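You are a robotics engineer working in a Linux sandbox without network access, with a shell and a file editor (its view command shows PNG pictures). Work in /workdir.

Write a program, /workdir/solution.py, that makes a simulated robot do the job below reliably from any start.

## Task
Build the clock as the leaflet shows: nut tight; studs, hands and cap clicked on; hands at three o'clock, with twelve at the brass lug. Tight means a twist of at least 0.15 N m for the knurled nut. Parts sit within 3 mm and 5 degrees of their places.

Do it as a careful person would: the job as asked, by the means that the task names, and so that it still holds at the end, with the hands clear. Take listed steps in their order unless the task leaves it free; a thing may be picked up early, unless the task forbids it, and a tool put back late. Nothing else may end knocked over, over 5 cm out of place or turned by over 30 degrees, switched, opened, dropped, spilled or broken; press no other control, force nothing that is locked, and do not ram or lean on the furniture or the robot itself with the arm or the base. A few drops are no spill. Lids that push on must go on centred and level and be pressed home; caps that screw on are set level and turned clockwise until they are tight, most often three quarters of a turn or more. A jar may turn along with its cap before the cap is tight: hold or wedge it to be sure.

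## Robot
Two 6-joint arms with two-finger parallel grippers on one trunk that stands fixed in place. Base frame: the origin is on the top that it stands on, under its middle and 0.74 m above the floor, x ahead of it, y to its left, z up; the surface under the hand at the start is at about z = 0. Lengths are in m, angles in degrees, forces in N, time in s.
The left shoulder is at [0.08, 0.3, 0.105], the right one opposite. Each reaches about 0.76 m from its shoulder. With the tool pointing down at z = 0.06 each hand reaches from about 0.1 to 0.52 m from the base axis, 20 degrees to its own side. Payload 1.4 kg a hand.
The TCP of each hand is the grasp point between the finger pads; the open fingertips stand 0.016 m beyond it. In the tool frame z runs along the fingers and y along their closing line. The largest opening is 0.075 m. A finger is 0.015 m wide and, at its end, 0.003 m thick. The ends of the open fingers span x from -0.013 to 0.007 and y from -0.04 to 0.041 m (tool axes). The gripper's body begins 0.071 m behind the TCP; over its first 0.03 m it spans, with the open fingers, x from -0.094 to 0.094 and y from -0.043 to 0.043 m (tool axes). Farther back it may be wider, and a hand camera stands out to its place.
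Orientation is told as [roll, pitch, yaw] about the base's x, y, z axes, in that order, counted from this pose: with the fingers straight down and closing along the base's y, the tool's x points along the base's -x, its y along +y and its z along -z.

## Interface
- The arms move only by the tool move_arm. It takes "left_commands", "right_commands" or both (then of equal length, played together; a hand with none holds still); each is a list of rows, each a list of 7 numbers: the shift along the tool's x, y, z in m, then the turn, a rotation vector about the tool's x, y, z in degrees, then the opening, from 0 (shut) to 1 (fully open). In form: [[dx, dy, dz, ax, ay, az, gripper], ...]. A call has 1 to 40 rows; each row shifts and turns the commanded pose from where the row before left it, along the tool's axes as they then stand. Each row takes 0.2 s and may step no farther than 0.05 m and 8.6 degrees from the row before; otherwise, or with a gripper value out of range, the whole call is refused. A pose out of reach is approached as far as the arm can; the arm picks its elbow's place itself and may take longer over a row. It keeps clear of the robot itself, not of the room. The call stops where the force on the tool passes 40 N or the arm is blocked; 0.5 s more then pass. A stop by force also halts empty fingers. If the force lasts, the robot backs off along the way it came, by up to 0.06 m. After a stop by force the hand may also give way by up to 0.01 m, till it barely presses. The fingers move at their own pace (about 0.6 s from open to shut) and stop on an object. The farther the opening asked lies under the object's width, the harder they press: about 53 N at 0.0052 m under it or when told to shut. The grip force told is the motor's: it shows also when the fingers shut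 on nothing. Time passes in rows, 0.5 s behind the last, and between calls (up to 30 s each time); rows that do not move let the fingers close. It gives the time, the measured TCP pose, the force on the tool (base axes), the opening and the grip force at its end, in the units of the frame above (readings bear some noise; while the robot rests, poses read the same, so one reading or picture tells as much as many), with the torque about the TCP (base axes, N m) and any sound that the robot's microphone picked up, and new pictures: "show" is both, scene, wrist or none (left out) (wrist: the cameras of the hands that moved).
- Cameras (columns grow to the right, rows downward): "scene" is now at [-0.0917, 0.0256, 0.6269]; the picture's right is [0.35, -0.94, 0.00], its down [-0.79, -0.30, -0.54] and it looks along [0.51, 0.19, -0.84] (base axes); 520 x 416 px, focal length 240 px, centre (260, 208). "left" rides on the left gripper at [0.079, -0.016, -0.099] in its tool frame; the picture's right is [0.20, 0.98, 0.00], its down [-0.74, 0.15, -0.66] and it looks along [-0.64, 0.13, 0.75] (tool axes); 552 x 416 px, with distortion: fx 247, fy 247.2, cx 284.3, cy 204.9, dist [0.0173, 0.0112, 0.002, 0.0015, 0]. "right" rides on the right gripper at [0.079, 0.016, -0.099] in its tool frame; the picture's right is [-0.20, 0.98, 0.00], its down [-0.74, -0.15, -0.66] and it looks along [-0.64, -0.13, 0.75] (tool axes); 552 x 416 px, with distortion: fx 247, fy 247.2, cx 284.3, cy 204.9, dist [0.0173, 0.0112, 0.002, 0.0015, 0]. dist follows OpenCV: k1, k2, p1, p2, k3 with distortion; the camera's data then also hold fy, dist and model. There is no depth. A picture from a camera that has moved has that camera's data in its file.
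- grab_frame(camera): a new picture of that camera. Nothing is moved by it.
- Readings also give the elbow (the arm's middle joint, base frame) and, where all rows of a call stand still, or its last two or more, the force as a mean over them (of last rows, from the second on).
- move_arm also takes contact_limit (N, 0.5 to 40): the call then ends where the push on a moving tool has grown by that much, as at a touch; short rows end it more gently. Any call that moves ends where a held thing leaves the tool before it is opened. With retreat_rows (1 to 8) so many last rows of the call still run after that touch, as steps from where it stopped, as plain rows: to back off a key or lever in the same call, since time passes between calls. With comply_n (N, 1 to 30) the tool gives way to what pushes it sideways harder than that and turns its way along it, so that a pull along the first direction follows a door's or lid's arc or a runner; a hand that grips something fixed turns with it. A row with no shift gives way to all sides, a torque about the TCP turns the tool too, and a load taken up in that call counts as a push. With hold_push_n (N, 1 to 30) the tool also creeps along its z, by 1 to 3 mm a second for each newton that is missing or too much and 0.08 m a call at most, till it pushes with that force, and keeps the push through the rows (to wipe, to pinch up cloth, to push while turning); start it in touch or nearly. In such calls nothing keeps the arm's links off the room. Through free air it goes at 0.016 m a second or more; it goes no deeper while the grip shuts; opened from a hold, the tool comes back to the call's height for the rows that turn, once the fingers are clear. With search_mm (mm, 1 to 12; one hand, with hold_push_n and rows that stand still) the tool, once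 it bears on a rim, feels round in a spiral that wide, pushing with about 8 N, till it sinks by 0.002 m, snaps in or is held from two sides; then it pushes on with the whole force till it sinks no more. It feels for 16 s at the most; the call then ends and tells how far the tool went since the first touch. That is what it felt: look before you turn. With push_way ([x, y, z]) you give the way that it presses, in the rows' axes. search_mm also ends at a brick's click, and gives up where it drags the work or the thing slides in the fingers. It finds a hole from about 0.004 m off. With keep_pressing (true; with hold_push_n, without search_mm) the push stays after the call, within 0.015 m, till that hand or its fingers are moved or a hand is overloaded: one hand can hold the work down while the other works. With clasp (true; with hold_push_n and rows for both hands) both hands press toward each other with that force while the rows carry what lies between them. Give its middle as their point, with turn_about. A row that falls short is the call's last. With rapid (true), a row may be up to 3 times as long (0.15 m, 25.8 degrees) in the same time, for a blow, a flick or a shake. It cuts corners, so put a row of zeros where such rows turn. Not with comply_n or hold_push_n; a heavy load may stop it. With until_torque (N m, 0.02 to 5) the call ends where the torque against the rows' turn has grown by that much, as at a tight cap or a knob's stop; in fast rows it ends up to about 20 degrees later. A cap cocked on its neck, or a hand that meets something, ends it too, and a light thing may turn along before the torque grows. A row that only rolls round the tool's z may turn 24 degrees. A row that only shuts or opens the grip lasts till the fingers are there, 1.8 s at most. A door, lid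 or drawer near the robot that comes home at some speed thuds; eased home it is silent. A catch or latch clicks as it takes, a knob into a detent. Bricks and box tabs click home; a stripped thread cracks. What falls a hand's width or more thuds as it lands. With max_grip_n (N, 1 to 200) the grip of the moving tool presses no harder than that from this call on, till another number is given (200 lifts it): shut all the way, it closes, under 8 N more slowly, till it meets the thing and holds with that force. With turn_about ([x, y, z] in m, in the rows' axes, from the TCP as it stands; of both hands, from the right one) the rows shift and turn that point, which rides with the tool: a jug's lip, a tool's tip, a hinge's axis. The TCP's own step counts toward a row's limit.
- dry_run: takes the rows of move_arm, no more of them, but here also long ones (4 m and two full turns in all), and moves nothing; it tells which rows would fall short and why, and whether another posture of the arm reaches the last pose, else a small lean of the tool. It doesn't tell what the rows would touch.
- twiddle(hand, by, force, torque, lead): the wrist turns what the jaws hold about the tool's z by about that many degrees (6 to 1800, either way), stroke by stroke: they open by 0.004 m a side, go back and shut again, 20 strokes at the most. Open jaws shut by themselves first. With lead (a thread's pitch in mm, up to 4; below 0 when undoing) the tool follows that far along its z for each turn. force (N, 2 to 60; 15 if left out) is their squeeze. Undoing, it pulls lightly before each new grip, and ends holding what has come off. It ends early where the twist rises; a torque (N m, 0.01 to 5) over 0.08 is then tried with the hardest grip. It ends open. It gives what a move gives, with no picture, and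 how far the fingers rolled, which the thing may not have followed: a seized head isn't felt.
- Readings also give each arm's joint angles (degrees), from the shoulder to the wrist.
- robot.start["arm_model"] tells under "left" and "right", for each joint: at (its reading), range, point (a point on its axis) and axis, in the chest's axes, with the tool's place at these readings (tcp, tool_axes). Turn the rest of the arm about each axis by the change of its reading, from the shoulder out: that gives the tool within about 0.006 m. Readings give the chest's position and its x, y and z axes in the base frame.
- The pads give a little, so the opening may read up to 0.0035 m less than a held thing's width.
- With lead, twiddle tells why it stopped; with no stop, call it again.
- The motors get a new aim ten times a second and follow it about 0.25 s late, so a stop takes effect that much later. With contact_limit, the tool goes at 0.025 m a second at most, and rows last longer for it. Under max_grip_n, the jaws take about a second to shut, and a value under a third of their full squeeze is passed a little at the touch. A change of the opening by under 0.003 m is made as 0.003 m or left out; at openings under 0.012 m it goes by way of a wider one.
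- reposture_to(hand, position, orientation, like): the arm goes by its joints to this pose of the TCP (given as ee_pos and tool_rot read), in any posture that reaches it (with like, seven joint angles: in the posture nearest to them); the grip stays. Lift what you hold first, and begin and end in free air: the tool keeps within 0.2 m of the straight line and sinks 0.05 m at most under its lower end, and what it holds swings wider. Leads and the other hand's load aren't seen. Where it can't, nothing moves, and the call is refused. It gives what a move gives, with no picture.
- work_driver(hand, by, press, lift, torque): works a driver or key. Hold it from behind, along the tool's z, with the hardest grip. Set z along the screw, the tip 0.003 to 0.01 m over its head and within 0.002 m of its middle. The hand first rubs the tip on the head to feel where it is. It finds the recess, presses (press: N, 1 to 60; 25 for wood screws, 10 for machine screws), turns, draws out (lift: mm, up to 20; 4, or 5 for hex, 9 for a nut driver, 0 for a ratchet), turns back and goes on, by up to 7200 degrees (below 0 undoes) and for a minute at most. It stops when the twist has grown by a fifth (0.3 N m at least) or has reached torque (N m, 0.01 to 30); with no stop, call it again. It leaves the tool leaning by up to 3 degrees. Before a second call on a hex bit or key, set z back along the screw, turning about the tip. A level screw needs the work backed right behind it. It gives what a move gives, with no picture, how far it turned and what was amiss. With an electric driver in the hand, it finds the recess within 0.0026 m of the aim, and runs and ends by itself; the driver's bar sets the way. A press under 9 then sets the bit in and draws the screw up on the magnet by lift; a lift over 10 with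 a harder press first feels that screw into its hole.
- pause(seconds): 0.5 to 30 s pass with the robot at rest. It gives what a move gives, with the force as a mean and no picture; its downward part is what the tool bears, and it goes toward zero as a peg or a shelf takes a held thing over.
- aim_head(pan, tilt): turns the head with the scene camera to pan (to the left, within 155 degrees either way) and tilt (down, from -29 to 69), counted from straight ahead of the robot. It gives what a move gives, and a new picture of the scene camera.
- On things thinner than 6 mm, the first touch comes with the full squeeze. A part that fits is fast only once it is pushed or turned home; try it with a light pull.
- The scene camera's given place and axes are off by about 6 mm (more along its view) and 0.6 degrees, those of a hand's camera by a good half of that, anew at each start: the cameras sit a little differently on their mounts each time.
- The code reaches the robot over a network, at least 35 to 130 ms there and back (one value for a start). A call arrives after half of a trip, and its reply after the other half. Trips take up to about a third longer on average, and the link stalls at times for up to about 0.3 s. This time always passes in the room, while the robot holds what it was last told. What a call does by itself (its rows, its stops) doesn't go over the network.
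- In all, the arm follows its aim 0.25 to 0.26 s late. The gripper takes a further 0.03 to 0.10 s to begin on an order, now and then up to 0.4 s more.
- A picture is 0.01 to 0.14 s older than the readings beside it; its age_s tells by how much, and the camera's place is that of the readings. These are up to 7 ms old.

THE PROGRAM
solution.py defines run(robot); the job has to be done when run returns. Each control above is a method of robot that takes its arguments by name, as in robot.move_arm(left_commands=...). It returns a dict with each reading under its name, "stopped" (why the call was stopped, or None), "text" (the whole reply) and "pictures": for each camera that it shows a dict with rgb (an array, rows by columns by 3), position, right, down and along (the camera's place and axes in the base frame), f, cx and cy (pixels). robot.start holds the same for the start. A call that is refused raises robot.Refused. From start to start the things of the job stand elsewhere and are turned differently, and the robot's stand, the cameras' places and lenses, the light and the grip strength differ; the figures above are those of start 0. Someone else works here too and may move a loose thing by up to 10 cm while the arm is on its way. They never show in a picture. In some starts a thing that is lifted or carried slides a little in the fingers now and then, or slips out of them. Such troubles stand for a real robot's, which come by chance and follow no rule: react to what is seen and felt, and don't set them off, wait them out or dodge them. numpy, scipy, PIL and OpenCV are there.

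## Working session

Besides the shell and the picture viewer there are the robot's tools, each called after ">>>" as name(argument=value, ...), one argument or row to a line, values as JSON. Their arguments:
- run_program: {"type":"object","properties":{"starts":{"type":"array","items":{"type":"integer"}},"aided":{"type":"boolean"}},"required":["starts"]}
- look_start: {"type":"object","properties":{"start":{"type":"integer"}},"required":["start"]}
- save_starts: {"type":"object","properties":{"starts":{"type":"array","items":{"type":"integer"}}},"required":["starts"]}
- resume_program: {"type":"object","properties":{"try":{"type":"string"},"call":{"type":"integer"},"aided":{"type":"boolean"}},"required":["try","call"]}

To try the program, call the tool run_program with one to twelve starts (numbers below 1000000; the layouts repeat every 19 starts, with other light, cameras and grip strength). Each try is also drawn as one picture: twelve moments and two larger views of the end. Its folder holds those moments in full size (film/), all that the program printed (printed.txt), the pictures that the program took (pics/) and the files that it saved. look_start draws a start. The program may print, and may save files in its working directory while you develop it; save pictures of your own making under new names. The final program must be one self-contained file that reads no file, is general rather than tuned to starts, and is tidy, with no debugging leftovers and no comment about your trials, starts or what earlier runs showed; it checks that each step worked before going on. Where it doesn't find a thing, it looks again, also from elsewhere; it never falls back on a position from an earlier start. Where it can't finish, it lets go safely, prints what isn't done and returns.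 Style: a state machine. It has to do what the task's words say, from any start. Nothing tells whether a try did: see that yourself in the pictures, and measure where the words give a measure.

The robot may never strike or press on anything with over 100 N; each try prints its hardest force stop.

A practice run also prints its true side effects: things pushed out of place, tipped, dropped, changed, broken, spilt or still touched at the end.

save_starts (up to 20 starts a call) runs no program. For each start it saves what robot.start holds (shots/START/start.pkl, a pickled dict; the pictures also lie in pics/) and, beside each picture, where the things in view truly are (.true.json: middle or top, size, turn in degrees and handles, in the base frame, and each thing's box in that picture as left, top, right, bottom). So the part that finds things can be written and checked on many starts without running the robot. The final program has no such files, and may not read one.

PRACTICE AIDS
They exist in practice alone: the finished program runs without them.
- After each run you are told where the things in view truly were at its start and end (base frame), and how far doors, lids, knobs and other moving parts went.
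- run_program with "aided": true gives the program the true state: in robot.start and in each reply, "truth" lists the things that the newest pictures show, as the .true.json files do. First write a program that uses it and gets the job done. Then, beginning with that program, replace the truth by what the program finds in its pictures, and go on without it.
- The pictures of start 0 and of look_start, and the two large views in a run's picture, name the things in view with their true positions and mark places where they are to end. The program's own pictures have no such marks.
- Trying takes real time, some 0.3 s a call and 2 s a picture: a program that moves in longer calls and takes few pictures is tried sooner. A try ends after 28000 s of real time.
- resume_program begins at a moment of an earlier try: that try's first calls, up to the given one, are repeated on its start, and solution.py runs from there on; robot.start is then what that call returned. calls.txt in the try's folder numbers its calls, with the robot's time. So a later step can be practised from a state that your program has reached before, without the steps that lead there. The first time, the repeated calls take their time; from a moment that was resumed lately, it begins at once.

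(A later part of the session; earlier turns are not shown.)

```bash
cd /workdir && cat src/d_arm.py src/a_geom.py
```

```text
# ---------------------------------------------------------------- the arms and their calibration

POSE_UNITS = np.array([MM, MM, MM, DEG, DEG, DEG])
FULL_OPENING, FULL_SQUEEZE = 0.075, 200
ROLLS = np.array(sorted(range(-105, 106, 15), key=abs)) * DEG


class Setback(Exception):
    """A step has not worked out; the message tells what was seen or felt."""


class OutOfReach(Setback):
    """An arm has not gone all the way to a pose."""


def upright(tip, yaw, lean=0.0):
    """The tool pose with the fingertips at tip, the camera looking along yaw, the fingers leaning that way."""
    return frame(tip) @ turn(z=yaw) @ turn(y=-lean) @ frame(axes=TOOL_DOWN) @ shift(z=-FINGERTIP * MM)


def sideways(tip, yaw, dip, side):
    """The tool pose with one finger above the other, pointing along yaw and down by dip."""
    return upright(tip, yaw, np.pi / 2 - dip) @ turn(z=side * np.pi / 2)


def rim_pinch(face, yaw, dip, side, opening=32 * MM):
    """The tool pose with the fingers above and below the rim of the face, pointing at its middle."""
    radius, height = 69 * MM - opening / 2 * np.sin(dip), (4 - 8 * np.tan(dip)) * MM
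    return sideways(face[:3, 3] + height * UP - radius * level(yaw), yaw, dip, side)


def rim_raised(face, yaw, dip, side):
    """The same with the rim raised and the hand more level, so that the fingers lie flat on the tipped face."""
    raised = frame(0.002 * level(yaw) + 0.028 * UP) @ face
    return rim_pinch(raised, yaw, max(dip - 11 * DEG, 12 * DEG), side, 18 * MM)


def tip_of(tool):
    return carry(tool, (0, 0, FINGERTIP * MM))


class Arm:
    """One arm. Poses are true poses: `errors` holds what is known of how its readings are off
    (six joint offsets, a shift of the whole arm, and the shift and turn of its camera's mount)."""

    ERROR_SPREAD = np.r_[np.array([0.6, 0.7, 0.7, 3, 3, 3]) * DEG, [4 * MM] * 6, [0.4 * DEG] * 3]
    STIFFNESS = np.array([80, 80, 80, 10, 10, 10])
    WRIST = np.array([-44, 0, -166]) * MM
    HULL = np.array([(-12, 0, -25, 24), (-25, 0, -55, 34), (-30, 0, -85, 40), (-60, 0, -85, 40), (-44, 0, -130, 38),
                     (-44, 0, -170, 45), (30, 0, -110, 25), (80, 0, -105, 30)]) * MM

    def __init__(self, robot, side):
        self.robot, self.side, self.reply = robot, side, robot.start
        model, chest = robot.start['arm_model'][side], np.array(robot.start['chest position'])
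        self.real = [i for i, axis in enumerate(model['axis']) if norm(axis) > 0.5]
        self.first = np.radians(model['at'])[self.real]
        self.limits = np.radians(model['range'])[self.real]
        self.pivots = np.array(model['point'])[self.real] + chest
        self.axes = np.array([np.array(model['axis'][i]) / norm(model['axis'][i]) for i in self.real])
        self.first_tool = frame(np.array(model['tcp']) + chest, square_up(model['tool_axes']))
        self.mount = inverse(self.read_tool()) @ Picture(robot.start['pictures'][side]).pose
        self.errors = np.zeros(15)
        self.aim = self.read_tool()
        self.trim = np.zeros(6)
        self.grip = 1.0
        self.load = (0.0, np.zeros(3))
        self.clicked = False
        self.joints = self.first
        self._note(robot.start)

    # -- kinematics

    def _links(self, joints):
        axes, place = np.eye(3), np.zeros(3)
        pivots, directions = np.empty((6, 3)), np.empty((6, 3))
        for i in range(6):
            pivots[i], directions[i] = axes @ self.pivots[i] + place, axes @ self.axes[i]
            axes = axes @ rotation(self.axes[i] * (joints[i] - self.first[i]))
            place = pivots[i] - axes @ self.pivots[i]
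        return frame(place, axes) @ self.first_tool, pivots, directions

    def chain(self, joints):
        """The tool pose at these joint angles, and the Jacobian."""
        tool, pivots, directions = self._links(joints)
        return tool, np.vstack([np.cross(directions, tool[:3, 3] - pivots).T, directions.T])

    def hull(self, joints):
        """Balls (x, y, z, radius) that fill the hand, then the forearm, then the upper arm."""
        tool, pivots, _ = self._links(joints)
        links = np.vstack([np.linspace(pivots[3], pivots[2], 6), np.linspace(pivots[2], pivots[1], 6)])
        return np.vstack([np.c_[carry(tool, self.HULL[:, :3]), self.HULL[:, 3]], np.c_[links, [0.045] * 12]])

    def unchain(self, tool, joints):
        """Joint angles near the given ones that give this tool pose, or None."""
        for _ in range(25):
            now, jacobian = self.chain(joints)
            miss = np.r_[tool[:3, 3] - now[:3, 3], rotation_vector(tool @ now.T)]
            if np.abs(miss).max() < 2e-5:
                return joints
            step = jacobian.T @ np.linalg.solve(jacobian @ jacobian.T + 1e-6 * np.eye(6), miss)
            joints = joints + step * min(1, 0.4 / np.abs(step).max())
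        return None

    def _offsets(self, joints, errors):
        """Joint offsets, with the wrist's sag under the gripper's weight, and the arm's shift."""
        tool, jacobian = self.chain(joints)
        lever = -(jacobian[2] + np.cross(jacobian[3:].T, tool[:3, :3] @ (-0.044, 0, -0.1))[:, 2])
        sag = np.array([0, 0, 0, 0.1, 0.05, 0]) * lever
        drift = self.chain(self.first + errors[:6])[0][:3, 3] - self.first_tool[:3, 3]
        return errors[:6] + sag, errors[6:9] - drift

    def tool_at(self, joints, errors=None):
        offsets, moved = self._offsets(joints, self.errors if errors is None else errors)
        return frame(moved) @ self.chain(joints + offsets)[0]

    def camera_at(self, joints, errors):
        return self.tool_at(joints, errors) @ nudge(np.eye(4), errors[9:]) @ self.mount

    def solve(self, tool, seed=None):
        """The joint readings at which the tool truly has this pose, or None."""
        joints = self.joints if seed is None else seed
        for _ in range(2):
            offsets, moved = self._offsets(joints, self.errors)
            joints = self.unchain(frame(-moved) @ tool, joints + offsets)
            if joints is None:
                return None
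            joints = joints - offsets
        return joints

    def margin(self, joints):
        """How far the joints are from their nearest limit."""
        if joints is None:
            return -np.pi
        return float(np.minimum(joints - self.limits[:, 0], self.limits[:, 1] - joints).min())

    def leeway(self, joints):
        """The same for planning: the elbow is to stay bent, since an arm stretched out sways."""
        return -np.pi if joints is None else min(self.margin(joints), joints[2] - 27 * DEG)

    def bearing(self, point):
        return float(np.arctan2(point[1] - self.pivots[0, 1], point[0] - self.pivots[0, 0]))

    def posture(self, tool):
        """The joint readings for a pose, with the elbow up."""
        bearing = self.bearing(carry(tool, self.WRIST))
        local = rotation((0, 0, -bearing)) @ tool[:3, :3]
        pitch, swerve = np.arctan2(local[0, 2], local[2, 2]) % (2 * np.pi), np.arcsin(np.clip(local[1, 2], -1, 1))
        roll = heading(rotation((swerve, 0, 0)) @ rotation((0, -pitch, 0)) @ local)
        mirror = np.sign(self.axes[0, 2])
        seed = np.array([mirror * bearing, 0.5, 1.6, pitch - 2.1, np.pi / 2 - mirror * swerve, mirror * roll])
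        if abs(roll) > self.limits[5, 1] + 5 * DEG:
            return None
        return self.solve(tool, seed)

    def drawn_in(self, joints):
        """The posture with the same hand, lifted and close to the shoulder."""
        inward = joints.copy()
        inward[1:4] = 7 * DEG, 93 * DEG, joints[1:4].sum() - 100 * DEG
        return np.clip(inward, self.limits[:, 0] + 4 * DEG, self.limits[:, 1] - 4 * DEG)

    # -- readings

    def read_tool(self):
        angles = Rotation.from_euler('xyz', self.reply[self.side + '_tool_rot'], degrees=True)
        return frame(self.reply[self.side + '_ee_pos'], angles.as_matrix() @ TOOL_DOWN)

    def _note(self, reply):
        self.reply = reply
        self.clicked |= any(sound in str(reply.get('heard')) for sound in ('snap', 'click'))
        rough = np.radians(reply[self.side + '_joint angles'])[self.real]
        exact = self.unchain(self.read_tool(), rough)
        self.joints = rough if exact is None else exact

    @property
    def tool(self):
        return self.tool_at(self.joints)

    def lowest(self, tool):
        """The height of the lowest point of the fingers at a pose."""
        return min(carry(tool, finger.corners)[:, 2].min() for finger in fingertips(self.opening))

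    @property
    def opening(self):
        return self.reply[self.side + '_opening']

    @property
    def borne(self):
        """The upward force on the hand."""
        return self.reply[self.side + '_force'][2]

    @property
    def twist(self):
        """The torque on the hand about the upright."""
        return self.reply[self.side + '_ft_torque'][2]

    def look(self):
        picture = Picture(self.robot.grab_frame(camera=self.side)['pictures'][self.side])
        picture.joints, picture.opening = self.joints, self.opening
        return self.locate(picture)

    def locate(self, picture):
        """Place a picture's camera, and the gripper before it, by what is now known of the arm's errors."""
        picture.pose, tool = self.camera_at(picture.joints, self.errors), self.tool_at(picture.joints)
        picture.cover = [carry(tool, piece) for piece in gripper_shape(picture.opening)]
        return picture

    # -- moving

    def _send(self, aims, rest=1, **options):
        """Send the arm through these poses of its readings. False where a torque asked for has ended it."""
        rows, last = [], self.aim
        for aim in aims:
            step = difference(last, aim)
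            pieces = int(max(norm(step[:3]) / 0.045, norm(step[3:]) / (8.4 * DEG))) + 1
            rows += [nudge(last, step * piece / pieces) for piece in range(1, pieces + 1)]
            last = aim
        rows += [last] * rest
        for first in range(0, len(rows), 40):
            commands = []
            for row in rows[first:first + 40]:
                step = difference(self.aim, row)
                commands.append([*map(float, step[:3]), *map(float, np.degrees(step[3:])), self.grip])
                self.aim = row
            self._note(self.robot.move_arm(**{self.side + '_commands': commands}, **options))
            stopped = self.reply['stopped']
            if stopped or 'out of reach' in self.reply['text']:
                self.aim = self.read_tool()
                if not stopped:
                    raise OutOfReach('the %s hand cannot reach the place' % self.side)
                if 'torque grew' not in stopped:
                    raise Setback('the %s hand was %s' % (self.side, stopped.split(';')[0]))
                return False
        return True

    def _aim_for(self, joints, push=0.0):
        """What to command so that the soft joints come to these readings, bearing the load and pressing down."""
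        tool, jacobian = self.chain(joints)
        wrench = sum(force * np.r_[UP, np.cross(tool[:3, :3] @ point, UP)]
                     for force, point in (self.load, (-push, (0, 0, FINGERTIP * MM))))
        return self.chain(joints + self.trim + jacobian.T @ wrench / self.STIFFNESS)[0]

    def glide(self, *tools, pace=0.02, push=0.0, **options):
        """Go straight from pose to pose, pace at most in a row; with push, pressing down by that force."""
        joints, aims = self.joints, [self.aim]
        for tool in tools:
            joints = self.solve(tool, joints)
            if self.margin(joints) < 0:
                raise Setback('the %s hand cannot reach the place' % self.side)
            start, step = aims[-1], difference(aims[-1], self._aim_for(joints, push))
            count = int(max(norm(step[:3]) / pace, norm(step[3:]) / (8.3 * DEG))) + 1
            aims += [nudge(start, step * i / count) for i in range(1, count + 1)]
        return self._send(aims[1:], **options)

    def swing(self, *postures):
        """Go from posture to posture by way of the joints, and no lower than the straight lines between them."""
        aims, self.trim = [], np.zeros(6)
        for start, end in zip((self.joints, *postures), postures):
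            ends = self.chain(start)[0], self.chain(end)[0]
            count = int(max(norm(difference(*ends)[:3]) / 0.022, np.abs(end - start).max() / (5.5 * DEG))) + 2
            for share in np.arange(1, count + 1) / count:
                share = share - 0.6 * np.sin(2 * np.pi * share) / (2 * np.pi)
                between = start + (end - start) * share
                tool = self.chain(between)[0]
                dip = ends[0][2, 3] * (1 - share) + ends[1][2, 3] * share - tool[2, 3]
                raised = self.unchain(shift(z=max(0, dip)) @ tool, between)
                aims.append(self._aim_for(raised if self.margin(raised) > 2 * DEG else between))
        self._send(aims, rest=6 if postures[-1][2] < 40 * DEG else 1)

    def correct(self, tool, gain=0.5):
        """Allow from now on for how far the joints' friction has left the tool from this pose."""
        self.trim = np.clip(self.trim + gain * (self.solve(tool) - self.joints), -3 * DEG, 3 * DEG)

    def settle(self, tool, within=0.6 * MM):
        """Go to a pose close by, again and again until the fingertips are there."""
        for _ in range(6):
            self.glide(tool, pace=0.01, rest=0)
            miss = tip_of(self.tool) - tip_of(tool)
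            log('   settle', (miss / MM).round(1))
            if max(norm(miss[:2]), 0.7 * abs(miss[2])) < within:
                return True
            self.correct(tool)
        return False

    def lower(self, tool, heights=(10, 4), within=0.6 * MM):
        """Come down to a pose in steps (mm above it), correcting on the way."""
        for height in heights:
            stop = shift(z=height * MM) @ tool
            self.glide(stop, pace=0.01, rest=0)
            self.correct(stop)
        return self.settle(tool, within)

    def touch(self, tool, deepest):
        """Feel down from a pose in short steps until the hand stalls; tells whether something bears it."""
        heights = []
        for depth in np.arange(0, deepest, 2 * MM):
            self.glide(shift(z=-depth) @ tool, pace=0.003, rest=0)
            stalled = sum(height - self.tool[2, 3] < 0.7 * MM for height in heights)
            heights.append(self.tool[2, 3])
            log('   touch', depth / MM, (self.tool[2, 3] - tool[2, 3] + depth) / MM, self.reply[self.side + '_force'])
            if stalled and 2 * stalled + self.borne > 6.5:
                return True
        return False

    def rise(self, height):
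        """Lift the hand straight up by this much, or as far as the arm reaches."""
        for part in np.arange(height, 0, -0.004):
            tool = shift(z=part) @ self.tool
            if self.margin(self.solve(tool)) > 1.5 * DEG:
                return self.glide(tool, rest=0)
        return False

    def set_grip(self, width, wait=True, squeeze=FULL_SQUEEZE):
        self.grip = float(np.clip(width / FULL_OPENING, 0, 1))
        if wait:
            self._send([], rest=3, max_grip_n=squeeze)

    def holds(self, width):
        return self.grip == 0 and -3.6 * MM < self.opening - width < 1.2 * MM


class Calibration:
    """A Kalman filter over both arms' errors and the places of the things that stand still."""

    def __init__(self, arms):
        self.arms = {arm.side: (arm, slice(15 * i, 15 * i + 15)) for i, arm in enumerate(arms)}
        self.state = np.zeros(30)
        self.doubt = np.diag(np.tile(Arm.ERROR_SPREAD, 2) ** 2)
        self.marks = {}

    def add_mark(self, name, pose):
        """Start, or start again, to follow a thing that lies flat on the table."""
        if name not in self.marks:
            self.marks[name] = slice(len(self.state), len(self.state) + 3)
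            self.state, self.doubt = np.pad(self.state, (0, 3)), np.pad(self.doubt, (0, 3))
        own = self.marks[name]
        self.state[own] = *pose[:2, 3], heading(pose)
        self.doubt[own], self.doubt[:, own] = 0, 0
        self.doubt[own, own] = np.diag([15 * MM, 15 * MM, 4 * DEG]) ** 2

    def loosen(self, name):
        """Allow for a thing having been nudged."""
        self.doubt[self.marks[name], self.marks[name]] += np.diag([2 * MM, 2 * MM, 1.5 * DEG]) ** 2

    def mark(self, name, state=None):
        x, y, yaw = (self.state if state is None else state)[self.marks[name]]
        return shift(x, y) @ turn(z=yaw)

    def _update(self, misfit, noise):
        state = self.state
        for _ in range(2):
            now = misfit(state)
            rates = np.array([misfit(state + 1e-5 * unit) - now for unit in np.eye(len(state))]).T / 1e-5
            spread = rates @ self.doubt @ rates.T + noise
            gain = self.doubt @ rates.T @ np.linalg.inv(spread)
            surprise = now + rates @ (self.state - state)
            state = self.state - gain @ surprise
        if surprise @ np.linalg.solve(spread, surprise) > 60:
            return False
        self.state, self.doubt = state, self.doubt - gain @ spread @ gain.T
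        for arm, own in self.arms.values():
            arm.errors = self.state[own].copy()
        return True

    def saw_mark(self, arm, name, picture, fit):
        own, seen = self.arms[arm.side][1], inverse(picture.pose) @ fit.pose
        noise = np.linalg.inv(fit.weight + np.eye(6)) + np.diag(([0.5, 0.5, 0.3, 0.15, 0.15, 0.2] * POSE_UNITS) ** 2)
        return self._update(lambda state: difference(self.mark(name, state),
                                                     arm.camera_at(picture.joints, state[own]) @ seen), noise)

    def saw_fingers(self, arm, picture, fit):
        own, seen = self.arms[arm.side][1], inverse(picture.pose) @ fit.pose
        noise = 2 * np.linalg.inv(fit.weight[:3, :3] + np.eye(3)) + np.eye(3) * (0.15 * MM) ** 2
        return self._update(lambda state: (nudge(np.eye(4), state[own][9:]) @ arm.mount @ seen)[:3, 3], noise)

from collections import namedtuple
from contextlib import suppress
from enum import Enum, auto
from itertools import chain, product

import cv2
import numpy as np
from scipy.spatial.transform import Rotation

MM = 0.001
DEG = np.pi / 180
UP = np.array([0, 0, 1.0])
TOOL_DOWN = np.diag([-1.0, 1.0, -1.0])


# ---------------------------------------------------------------- geometry

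def rotation(vector):
    return cv2.Rodrigues(np.asarray(vector, float))[0]


def rotation_vector(matrix):
    return Rotation.from_matrix(matrix[:3, :3]).as_rotvec()


def frame(place=(0, 0, 0), axes=np.eye(3)):
    pose = np.eye(4)
    pose[:3, :3], pose[:3, 3] = axes, place
    return pose


def shift(x=0.0, y=0.0, z=0.0):
    return frame((x, y, z))


def turn(x=0.0, y=0.0, z=0.0):
    return frame(axes=rotation((x, y, z)))


def at(x, y, z=0.0, yaw=0.0):
    """A level pose, given in mm and degrees."""
    return shift(x * MM, y * MM, z * MM) @ turn(z=yaw * DEG)


def inverse(pose):
    return frame(-pose[:3, :3].T @ pose[:3, 3], pose[:3, :3].T)


def carry(pose, points):
    return np.asarray(points, float) @ pose[:3, :3].T + pose[:3, 3]


def nudge(pose, step):
    """The pose shifted by step[:3] and turned by step[3:], both in its own axes."""
    return pose @ frame(step[:3], rotation(step[3:]))


def difference(start, end):
    """The step that nudges start to end."""
    between = inverse(start) @ end
    return np.r_[between[:3, 3], rotation_vector(between)]


def heading(pose):
    return np.arctan2(pose[1, 0], pose[0, 0])


def tilt(pose):
    return float(np.arccos(np.clip(pose[2, 2], -1, 1)))


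def levelled(pose):
    return frame(pose[:3, 3]) @ turn(z=heading(pose))


def level(yaw):
    return np.array([np.cos(yaw), np.sin(yaw), 0.0])


def wrap(angle, period=2 * np.pi):
    return (angle + period / 2) % period - period / 2


def norm(vector):
    return float(np.linalg.norm(vector))


def post_gaps(balls, posts):
    """The least distance between balls (x, y, z, radius) and upright cylinders (x, y, radius, top)."""
    across = np.linalg.norm(balls[:, None, :2] - posts[:, :2], axis=2) - posts[:, 2]
    above = balls[:, 2:3] - posts[:, 3]
    return (np.hypot(np.maximum(across, 0), np.maximum(above, 0)) - balls[:, 3:]).min(initial=1)


def ball_gaps(balls, others):
    return (np.linalg.norm(balls[:, None, :3] - others[:, :3], axis=2) - balls[:, 3:] - others[:, 3]).min()


def square_up(columns):
    u, _, vt = np.linalg.svd(np.array(columns, float).T)
    return u @ vt
```

```bash
cd /workdir && cat src/b_vision.py src/c_models.py src/c_survey.py
```

```text
# ---------------------------------------------------------------- pictures

class Picture:
    """One camera picture, colour-balanced on the green table top, with its lens and pose."""

    def __init__(self, data):
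        self.pose = frame(data['position'], square_up([data['right'], data['down'], data['along']]))
        self.focal = np.array([data['f'], data.get('fy', data['f'])], float)
        self.middle = np.array([data['cx'], data['cy']]) - 0.5
        self.lens = np.array(data.get('dist', [0] * 5), float)
        raw = np.asarray(data['rgb'], np.float32)
        self.height, self.width = raw.shape[:2]
        self.rgb = cv2.GaussianBlur(raw * self._balance(raw), (0, 0), 0.6)
        self.cover = []
        self._slopes = None

    @staticmethod
    def _balance(raw):
        pixels = cv2.blur(raw, (5, 5))[::4, ::4].reshape(-1, 3) + 1
        tint = np.log(pixels[:, [0, 2]] / pixels[:, [1]])
        green = (pixels[:, 1] > 45) & (tint.sum(1) < -0.25) & (tint.max(1) < 0.02) & (tint.min(1) > -0.55)
        if green.sum() < 200:
            return np.ones(3, np.float32)
        return (PAINT['table'] / np.median(pixels[green] / pixels[green][:, [1]], 0)
                / np.percentile(pixels[green, 1], 70)).astype(np.float32)

    def project(self, points):
        local = (np.asarray(points, float) - self.pose[:3, 3]) @ self.pose[:3, :3]
        x, y = np.moveaxis(local[..., :2] / np.maximum(local[..., 2:], 0.005), -1, 0)
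        k1, k2, p1, p2, k3 = self.lens
        r2 = np.minimum(x * x + y * y, 4)
        gain = 1 + r2 * (k1 + r2 * (k2 + r2 * k3))
        return np.stack([x * gain + 2 * p1 * x * y + p2 * (r2 + 2 * x * x),
                         y * gain + 2 * p2 * x * y + p1 * (r2 + 2 * y * y)], -1) * self.focal + self.middle

    def on_plane(self, pixels, z):
        """Where the rays through these pixels meet the level plane at height z."""
        flat = (np.asarray(pixels, float).reshape(-1, 1, 2) - self.middle) / self.focal
        flat = cv2.undistortPoints(flat, np.eye(3), self.lens).reshape(-1, 2)
        rays = np.c_[flat, np.ones(len(flat))] @ self.pose[:3, :3].T
        return self.pose[:3, 3] + rays * ((z - self.pose[2, 3]) / np.minimum(rays[:, 2:], -1e-3))

    def inside(self, pixels, border=3):
        return ((pixels >= border) & (pixels < [self.width - border, self.height - border])).all(-1)

    def sample(self, pixels, image=None):
        grid = pixels.astype(np.float32)
        return cv2.remap(self.rgb if image is None else image, grid[..., 0], grid[..., 1],
                         cv2.INTER_LINEAR, borderMode=cv2.BORDER_REPLICATE)

    def slopes(self):
        """Colour gradients along columns and rows, relative to the local brightness."""
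        if self._slopes is None:
            soft = cv2.GaussianBlur(self.rgb, (0, 0), 1.2)
            level = soft.mean(2, keepdims=True) + 8
            self._slopes = np.dstack([np.gradient(soft, axis=1), np.gradient(soft, axis=0)]) / level
        return self._slopes


# ---------------------------------------------------------------- fitting models to pictures

Solid = namedtuple('Solid', 'corners paint traced convex', defaults=(True, True))
Edges = namedtuple('Edges', 'points pixels normals probes paints')
Fit = namedtuple('Fit', 'pose quality count weight')


def fill(mask, outline, value):
    cv2.fillPoly(mask, [np.round(np.clip(outline, -3000, 3000) * 16).astype(np.int32)], value, shift=4)


def silhouette(picture, points, convex=True):
    """The outline of a convex solid or of a flat polygon, as indices and as pixels."""
    pixels = picture.project(points)
    if convex:
        order = cv2.convexHull(pixels.astype(np.float32), returnPoints=False)[:, 0]
    else:
        order = np.arange(len(pixels))[::1 if cv2.contourArea(pixels.astype(np.float32), True) > 0 else -1]
    return order, pixels[order]


def cover_mask(picture):
    """Pixels that the gripper hides, or may hide."""
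    mask = np.zeros((picture.height, picture.width), np.uint8)
    for points in picture.cover:
        fill(mask, silhouette(picture, points)[1], 1)
    return cv2.dilate(mask, np.ones((5, 5), np.uint8)) > 0


def colour_probe(inner, outer):
    """Weights on R, G, B that give about 1 for the step between two paints, whatever the light."""
    lighter = np.clip(np.log(inner.sum() / outer.sum()), -1, 1)
    probe = inner / norm(inner) - outer / norm(outer) + 0.12 * lighter
    return probe * ((inner + outer).mean() / 2 + 8) / (probe @ (inner - outer))


def visible_edges(picture, solids, pose, ground='table', spacing=2.0):
    """Points on the outlines of convex solids, painted in their order, with the colour step at each."""
    labels = np.zeros((picture.height, picture.width), np.uint8)
    outlines = []
    for number, solid in enumerate(solids, 1):
        order, outline = silhouette(picture, carry(pose, solid.corners), solid.convex)
        fill(labels, outline, number)
        outlines.append((solid.corners[order], outline))
    if picture.cover:
        labels[cover_mask(picture)] = 255
    paints = [ground] + [solid.paint for solid in solids]
    found = []
    for number, (solid, (corners, outline)) in enumerate(zip(solids, outlines), 1):
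        if not solid.traced:
            continue
        sides = np.roll(outline, -1, 0) - outline
        lengths = np.hypot(*sides.T) + 1e-9
        ends = np.cumsum(lengths)
        along = np.arange(spacing / 2, min(ends[-1], 3000), spacing)
        side = np.searchsorted(ends, along)
        share = (1 - (ends[side] - along) / lengths[side])[:, None]
        points = corners[side] * (1 - share) + np.roll(corners, -1, 0)[side] * share
        normals = sides[side, ::-1] * [1, -1] / lengths[side, None]
        pixels = picture.project(carry(pose, points))
        shown = picture.inside(pixels, 4)
        points, pixels, normals = points[shown], pixels[shown], normals[shown]
        inner, outer = (labels[tuple(np.round(pixels + reach * normals).astype(int).T[::-1])] for reach in (-1, 2))
        for behind in np.unique(outer[(inner == number) & (outer < number)]):
            other = paints[behind]
            if other is not None and other != solid.paint:
                pick = (inner == number) & (outer == behind)
                probe = colour_probe(PAINT[solid.paint], PAINT[other])
                found.append((points[pick], pixels[pick], normals[pick], np.tile(probe, (pick.sum(), 1)),
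                              np.full(pick.sum(), number - 1)))
    if not found:
        return None
    return Edges(*map(np.concatenate, zip(*found)))


def edge_offsets(picture, edges, pixels, window):
    """How far along its normal each edge lies from where it is expected, and how plain it is."""
    steps = np.arange(-2 * window - 2, 2 * window + 2.1, 0.5)
    colours = picture.sample(pixels[:, None] + steps[:, None] * edges.normals[:, None])
    profile = np.einsum('nsc,nc->ns', colours, edges.probes)
    level = colours.mean(2)
    step = profile[:, :-4] - profile[:, 4:]
    before, here, after = step[:, :-2], step[:, 1:-1], step[:, 2:]
    strength = here / ((level[:, 1:-5] + level[:, 5:-1]) / 2 + 8)
    where = steps[3:-3] + 0.25 * (before - after) / np.minimum(before + after - 2 * here, -1e-6)
    plain = np.where((here >= before) & (here > after), np.clip(strength / 0.4, 0, 1), 0)
    best = np.argmax(plain ** 2 * np.exp(-0.5 * np.minimum((where / window) ** 2, 50)), 1)
    rows = np.arange(len(best))
    return np.clip(where[rows, best], -50, 50), plain[rows, best]


def slide(picture, edges, reach):
    """The shift in the picture, within reach pixels, that best lays the edges on it, and its score."""
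    slopes = np.pad(picture.slopes(), ((reach, reach), (reach, reach), (0, 0)))
    total = np.zeros((2 * reach + 1, 2 * reach + 1), np.float32)
    chosen = np.arange(0, len(edges.pixels), 1 + len(edges.pixels) // 250)
    for i in chosen:
        column, row = np.round(edges.pixels[i]).astype(int)
        weights = -np.outer(edges.normals[i], edges.probes[i]).ravel().astype(np.float32)
        total += np.clip(slopes[row:row + 2 * reach + 1, column:column + 2 * reach + 1] @ weights / 0.14, 0, 1)
    row, column = np.unravel_index(total.argmax(), total.shape)
    return np.array([column - reach, row - reach], float), total.max() / len(chosen)


def fit_model(picture, solids, guess, spread, reach=0, ground='table'):
    """The pose of a model, near a guess that may be off by spread (three shifts, three turns)."""
    spread = np.asarray(spread, float)
    step = np.zeros(6)

    def linearise(edges):
        pixels = picture.project(carry(nudge(guess, step * spread), edges.points))
        moved = [picture.project(carry(nudge(guess, (step + 0.01 * unit) * spread), edges.points))
                 for unit in np.eye(6)]
        return pixels, np.stack(moved, -1) / 0.01 - pixels[..., None] / 0.01

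    if reach:
        edges = visible_edges(picture, solids, guess, ground)
        if edges is None:
            return Fit(guess, 0.0, 0, np.zeros((6, 6)))
        offset, _ = slide(picture, edges, reach)
        motion = linearise(edges)[1].mean(0)
        step = motion.T @ np.linalg.solve(motion @ motion.T + 0.25 * np.eye(2), offset)
    for window in (4, 3, 2, 1.5, 1, 1):
        edges = visible_edges(picture, solids, nudge(guess, step * spread), ground)
        if edges is None:
            return Fit(guess, 0.0, 0, np.zeros((6, 6)))
        pixels, motion = linearise(edges)
        offsets, plain = edge_offsets(picture, edges, pixels, window)
        rates = np.einsum('nk,nkj->nj', edges.normals, motion)
        change = np.zeros(6)
        for _ in range(5):
            misfit = offsets - rates @ change
            weights = plain ** 2 / (1 + (misfit / (0.6 * window)) ** 2) ** 2
            weight = rates.T * weights @ rates
            change = np.linalg.solve(weight + np.eye(6), rates.T @ (weights * offsets) - step)
        step = step + change
    quality = float(np.mean(np.minimum(1.5 * plain, 1) * (np.abs(misfit) < 1.2)))
    return Fit(nudge(guess, step * spread), quality, len(plain), weight / np.outer(spread, spread))



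def recognise(picture, solids, guesses, spread, reach, ground='table'):
    """The best fit from the three most promising of many guesses."""
    def promise(guess):
        edges = visible_edges(picture, solids, guess, ground)
        return 0 if edges is None else slide(picture, edges, reach)[1] * min(1, len(edges.pixels) / 20)

    guesses = sorted(guesses, key=promise, reverse=True)[:3]
    return max((fit_model(picture, solids, guess, spread, reach, ground) for guess in guesses),
               key=lambda fit: fit.quality)


def turnings(pose, step, span=180):
    return [pose @ turn(z=angle * DEG) for angle in np.arange(-span, span, step)]

# ---------------------------------------------------------------- what the things look like (sizes in mm)

PAINT = {name: np.array(rgb, float) for name, rgb in dict(
    table=(118, 135, 103), wood=(132, 109, 69), wall=(104, 93, 60), floor=(100, 80, 50), dark=(44, 33, 22),
    grey=(120, 122, 109), brass=(112, 85, 24), black=(42, 43, 38), blue=(28, 54, 76), hole=(30, 33, 27),
    board=(83, 65, 43), edge=(60, 56, 38), white=(155, 159, 142), steel=(85, 89, 78), red=(145, 43, 35),
    yellow=(165, 138, 40), orange=(134, 91, 46), mirror=(60, 62, 56)).items()}

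FLOOR, GUIDE_TOP, RIM, FACE_TOP, PIN_TOP = 10, 19, 26, 34, 41
BOARD_TOP, STAND_TOP = 7, 30
COLLAR_TOP, SLEEVE_TOP, SHAFT_TOP = 45, 52, 63
PINS = [(64, 0), (0, -64), (-64, 0), (0, 64)]
FINGERTIP = 15


def sheet(outline, z):
    return np.c_[outline, np.full(len(outline), z)] * MM


def prism(outline, low, high):
    return np.vstack([sheet(outline, low), sheet(outline, high)])


def ring(radius, x=0.0, y=0.0):
    angles = np.linspace(0, 2 * np.pi, 96 if radius > 20 else 32, endpoint=False)
    return np.c_[x + radius * np.cos(angles), y + radius * np.sin(angles)]


def oblong(x0, x1, y0, y1):
    return np.array([(x0, y0), (x1, y0), (x1, y1), (x0, y1)], float)


def cylinder(radius, low, high, x=0.0, y=0.0):
    return prism(ring(radius, x, y), low, high)


def domed(radius, low, shoulder, top_radius, top, x=0.0, y=0.0):
    return np.vstack([cylinder(radius, low, shoulder, x, y), sheet(ring(top_radius, x, y), top)])


def block(x0, x1, y0, y1, low, high):
    return prism(oblong(x0, x1, y0, y1), low, high)


def placed(solids, pose):
    return [solid._replace(corners=carry(pose, solid.corners)) for solid in solids]


def untraced(solids):
    return [solid._replace(traced=False) for solid in solids]


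def clock_hand(paint, length, shoulder, half_width):
    outline = np.array([(0, -half_width), (shoulder, -half_width), (length, 0), (shoulder, half_width),
                        (0, half_width)])
    return [Solid(prism(outline, 2, 4.7), paint), Solid(cylinder(8, 0, 6), paint)]


CLAMPS = ([Solid(sheet(oblong(70, 112, -13, 13), 2.5), 'brass')]
          + [Solid(sheet(oblong(84, 116, 12.8 * side, 28.8 * side), 7.5), 'grey') for side in (-1, 1)]
          + [Solid(carry(turn(z=angle * DEG), sheet(oblong(73, 89, -16, 16), 7.5)), 'grey')
             for angle in (60, 180, 300)])
TUB = [Solid(cylinder(72, 0, RIM), 'wall', False), Solid(sheet(ring(60), RIM), 'floor', False)]
GUIDES = [Solid(block(x0 * along - 4, 36.2 * along - 4, y0 * across, 32.2 * across, FLOOR + 0.6, GUIDE_TOP), 'dark')
          for along in (-1, 1) for across in (-1, 1) for x0, y0 in ((32.6, 15.2), (20.8, 28.6))]
RIM_BAND = [Solid(sheet(np.vstack([ring(72), [(72, 0), (56.7, 0)], ring(56.7)[::-1]]), RIM), 'wood', convex=False)]
CASE_PINS = [Solid(domed(2.8, RIM, PIN_TOP - 0.5, 1.8, PIN_TOP + 0.5, x, y), 'brass') for x, y in PINS]
CASE = CLAMPS + TUB + GUIDES + RIM_BAND + CASE_PINS
BOARD = [Solid(block(-90, 90, -81.5, 81.5, 0, 7), 'edge', False),
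         Solid(sheet(oblong(-90, 90, -81.5, 81.5), 7), 'board')]
MOVEMENT_BOX = [Solid(block(-35.45, 27.4, -27.5, 27.5, 0.4, 16), 'black'),
                Solid(sheet(np.array([(25.7, 0), (15.2, 7.3), (15.2, -7.3)]), 16), 'white'),
                Solid(sheet(oblong(-33.6, -19.2, -12.3, 24.8), 16), 'grey'),
                Solid(sheet(oblong(-33.6, -19.2, -24.8, -12.3), 16), 'orange')]
SPINDLE = [Solid(cylinder(4.75, 16, 34.8), 'brass'), Solid(cylinder(3.25, 34.8, 41.6), 'white'),
           Solid(cylinder(2, 41.6, 52.9), 'steel')]
MOVEMENT = MOVEMENT_BOX + SPINDLE
FACE = ([Solid(cylinder(85, 0, 8), 'blue')] + [Solid(sheet(ring(3.6, x, y), 8), 'hole') for x, y in PINS]
        + [Solid(sheet(ring(20), 8), 'white', False), Solid(sheet(ring(5.3), 8), 'hole')])
WASHER = [Solid(sheet(ring(13.8), 3), 'mirror')]
NUT = [Solid(cylinder(11.3, 0, 6), 'brass')]
STUD = [Solid(domed(6.8, 0, 8.8, 5.5, 10), 'brass')]
HOUR_HAND = clock_hand('yellow', 42, 30, 6)
MINUTE_HAND = clock_hand('red', 68, 55.5, 4.5)
CAP = [Solid(domed(6.2, 0, 6.7, 5.1, 8.3), 'white')]

Part = namedtuple('Part', 'model width hold stock seat ledges probe')
"""width: between the fingers; hold: of the fingertips above its bottom; stock: its place on the peg board;
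seat: its place in the case; ledges: heights above the seat where it can catch on its way down;
probe: how far off the middle it is sure to rest on the first ledge."""
PARTS = {
    'movement': Part(MOVEMENT, 56, 3, None, at(0, 0, FLOOR), (9,), 0),
    'face': Part(FACE, 8, 2, None, at(0, 0, RIM), (), 0),
    'washer': Part(WASHER, 28, -1, at(-60, 58.8, 16), at(0, 0, FACE_TOP), (29, 18, 11), 8),
    'nut': Part(NUT, 23, 1, at(0, 58.8, 16), at(0, 0, 37), (26, 15), 7),
    **{'stud at %d' % hour: Part(STUD, 14, 3, at(x, -61.4, 16), at(*pin, FACE_TOP), (7,), 4.5)
       for hour, x, pin in zip((12, 3, 6, 9), (-66, -22, 22, 66), PINS)},
    'hour hand': Part(HOUR_HAND, 16, 1.5, at(-70, 18.4, 16), at(0, 0, COLLAR_TOP, -90), (18, 7), 5),
    'minute hand': Part(MINUTE_HAND, 16, 1.5, at(60, -21.4, 16, 180), at(0, 0, SLEEVE_TOP), (11,), 4.5),
    'cap': Part(CAP, 12, 2.5, at(60, 58.8, 16), at(0, 0, 58), (5,), 3.5)}
HANDS = ('hour hand', 'minute hand')
POINTED = ('movement', *HANDS)


def resting(name, place):
    """The pose of a part on a flat top: a hand tips over until its point touches."""
    droop = {'hour hand': 3.5 * DEG, 'minute hand': 2 * DEG}.get(name, 0.0)
    return levelled(place) @ shift(z=8 * MM * droop) @ turn(y=droop)


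def clock(fitted):
    """The case with these parts on it."""
    def seated(name):
        return placed(PARTS[name].model, PARTS[name].seat) if name in fitted else []

    def spindle(index, low):
        piece = placed(SPINDLE, PARTS['movement'].seat)[index]
        return [piece._replace(corners=np.maximum(piece.corners, (-1, -1, low * MM)))]

    if 'face' not in fitted:
        return CLAMPS + TUB + GUIDES + RIM_BAND + seated('movement') + CASE_PINS
    solids = seated('face')
    for name, (x, y) in zip(list(PARTS)[4:8], PINS):
        solids += seated(name) or [Solid(domed(2.8, FACE_TOP, PIN_TOP - 0.5, 1.8, PIN_TOP + 0.5, x, y), 'brass')]
    solids += seated('washer') + (seated('nut') or spindle(0, 37 if 'washer' in fitted else FACE_TOP))
    solids += seated('hour hand') or spindle(1, COLLAR_TOP)
    return solids + seated('minute hand') + (seated('cap') or spindle(2, 58 if 'minute hand' in fitted else 0))


def fingertips(opening):
    """The ends of both fingers, in the tool frame."""
    corners = [(6.5, 0, 13.5), (5, 0, 15), (-5.4, 0, 15), (6.5, 2.4, 13.5), (5, 2.4, 15), (-5.4, 2.4, 15),
               (6.5, 0, -10), (-26.8, 0, -10), (5.9, 7, -10), (-26.8, 9, -10)]
    return [Solid(np.array([(x, side * (opening / 2 / MM + 0.2 + y), z) for x, y, z in corners]) * MM, 'black')
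            for side in (-1, 1)]


def gripper_shape(opening, tips=True):
    """Convex pieces of the gripper, in the tool frame."""
    pieces = [block(-90, 20, -65, 65, -100, -58)]
    sections = [(-10, -28, 9), (-30, -46, 16), (-60, -60, 27)]
    for side in (-1, 1):
        for pair in zip(sections, sections[1:]):
            pieces.append(np.array([(x, side * (opening / 2 / MM + y), z) for z, far, thick in pair
                                    for x in (7, far) for y in (0, thick)]) * MM)
    return pieces + [solid.corners for solid in fingertips(opening) if tips]


# ---------------------------------------------------------------- finding things roughly, by colour and outline

def colour_mask(picture, kind):
    """Where the picture shows one kind of surface."""
    rgb = picture.rgb + 2
    red, blue, light = np.log(rgb[..., 0] / rgb[..., 1]), np.log(rgb[..., 2] / rgb[..., 1]), rgb.mean(2)
    masks = {'brown': (red > 0.06) & (blue < -0.25) & (light > 30),
             'blue': (blue - red > 0.25) & (red < -0.2),
             'black': (light < 62) & (abs(red) < 0.2) & (abs(blue + 0.1) < 0.25),
             'white': (light > 85) & (abs(red - 0.01) < 0.085) & (blue > -0.22),
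             'mirror': (abs(light - 62) < 30) & (abs(red - 0.02) < 0.11) & (abs(blue + 0.14) < 0.12),
             'brass': (abs(red - 0.22) < 0.24) & (blue < -0.62),
             'yellow': (abs(red - 0.18) < 0.15) & (blue < -0.8) & (light > 55),
             'red': red > 0.65}
    return masks[kind] & ~cover_mask(picture)


def find_outline(picture, kind, outline, height, headings=(0,), area=(0.1, 0.62, -0.42, 0.48), cell=3 * MM):
    """Scores and poses at which an outline (mm) at this height is filled and its surroundings are not; best first."""
    reach = int(np.abs(outline).max() * 1.42 * MM / cell) + 8
    xs, ys = (np.arange(low - reach * cell, high + reach * cell, cell) for low, high in (area[:2], area[2:]))
    pixels = picture.project(np.stack(np.meshgrid(xs, ys, [height * MM], indexing='ij'), -1)[:, :, 0])
    plan = picture.sample(pixels, colour_mask(picture, kind).astype(np.float32)) * picture.inside(pixels)
    scores = []
    for yaw in headings:
        inner = np.zeros((2 * reach + 1, 2 * reach + 1), np.uint8)
        fill(inner, (outline @ rotation((0, 0, yaw))[:2, :2].T * MM / cell)[:, ::-1] + reach, 1)
        outer = cv2.dilate(inner, cv2.getStructuringElement(cv2.MORPH_ELLIPSE, (13, 13))) - inner
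        scores.append(cv2.filter2D(plan, -1, inner / inner.sum() - outer / outer.sum())[reach:-reach, reach:-reach])
    best, found = np.max(scores, 0), []
    for _ in range(4):
        i, j = np.unravel_index(best.argmax(), best.shape)
        yaw = headings[np.argmax([score[i, j] for score in scores])]
        found.append((float(best[i, j]), shift(xs[i + reach], ys[j + reach]) @ turn(z=yaw)))
        cv2.circle(best, (int(j), int(i)), reach // 2, -1, -1)
    return found


def coverage(picture, solids, pose):
    """How much of what is in view of a model of one paint has that paint's colour."""
    mask = np.zeros((picture.height, picture.width), np.uint8)
    for solid in placed(solids, pose):
        fill(mask, silhouette(picture, solid.corners)[1], 1)
    shown = (cv2.erode(mask, np.ones((3, 3), np.uint8)) > 0) & ~cover_mask(picture)
    return float(colour_mask(picture, solids[0].paint)[shown].sum() / max(shown.sum(), 30))


def find_part(picture, name, ground, around, radius):
    """Scores and poses at which a small part may lie on a flat top at this height."""
    model = PARTS[name].model
    corners = np.vstack([solid.corners for solid in model]) / MM
    outline = cv2.convexHull(corners[:, :2].astype(np.float32))[:, 0]
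    headings = np.arange(0, 360, 10) * DEG if name in HANDS else [0]
    area = (np.array([-radius, radius]) + around[:2, None]).ravel()
    found = find_outline(picture, model[0].paint, outline, ground / MM + 0.7 * corners[:, 2].max(), headings, area,
                         1.5 * MM)
    return [(score, resting(name, shift(z=ground) @ pose)) for score, pose in found]


OUTLINES = {'case': ('brown', ring(73), 20, [0]),
            'board': ('brown', oblong(-90, 90, -81.5, 81.5), 7, np.arange(-180, 0, 3) * DEG),
            'face': ('blue', ring(85), 36, [0]),
            'movement': ('black', oblong(-33, 33, -30, 30), 10, np.arange(0, 90, 15) * DEG),
            'leaflet': ('white', oblong(0, 30, -215, 215), 0, np.arange(-30, 31, 2) * DEG)}
```

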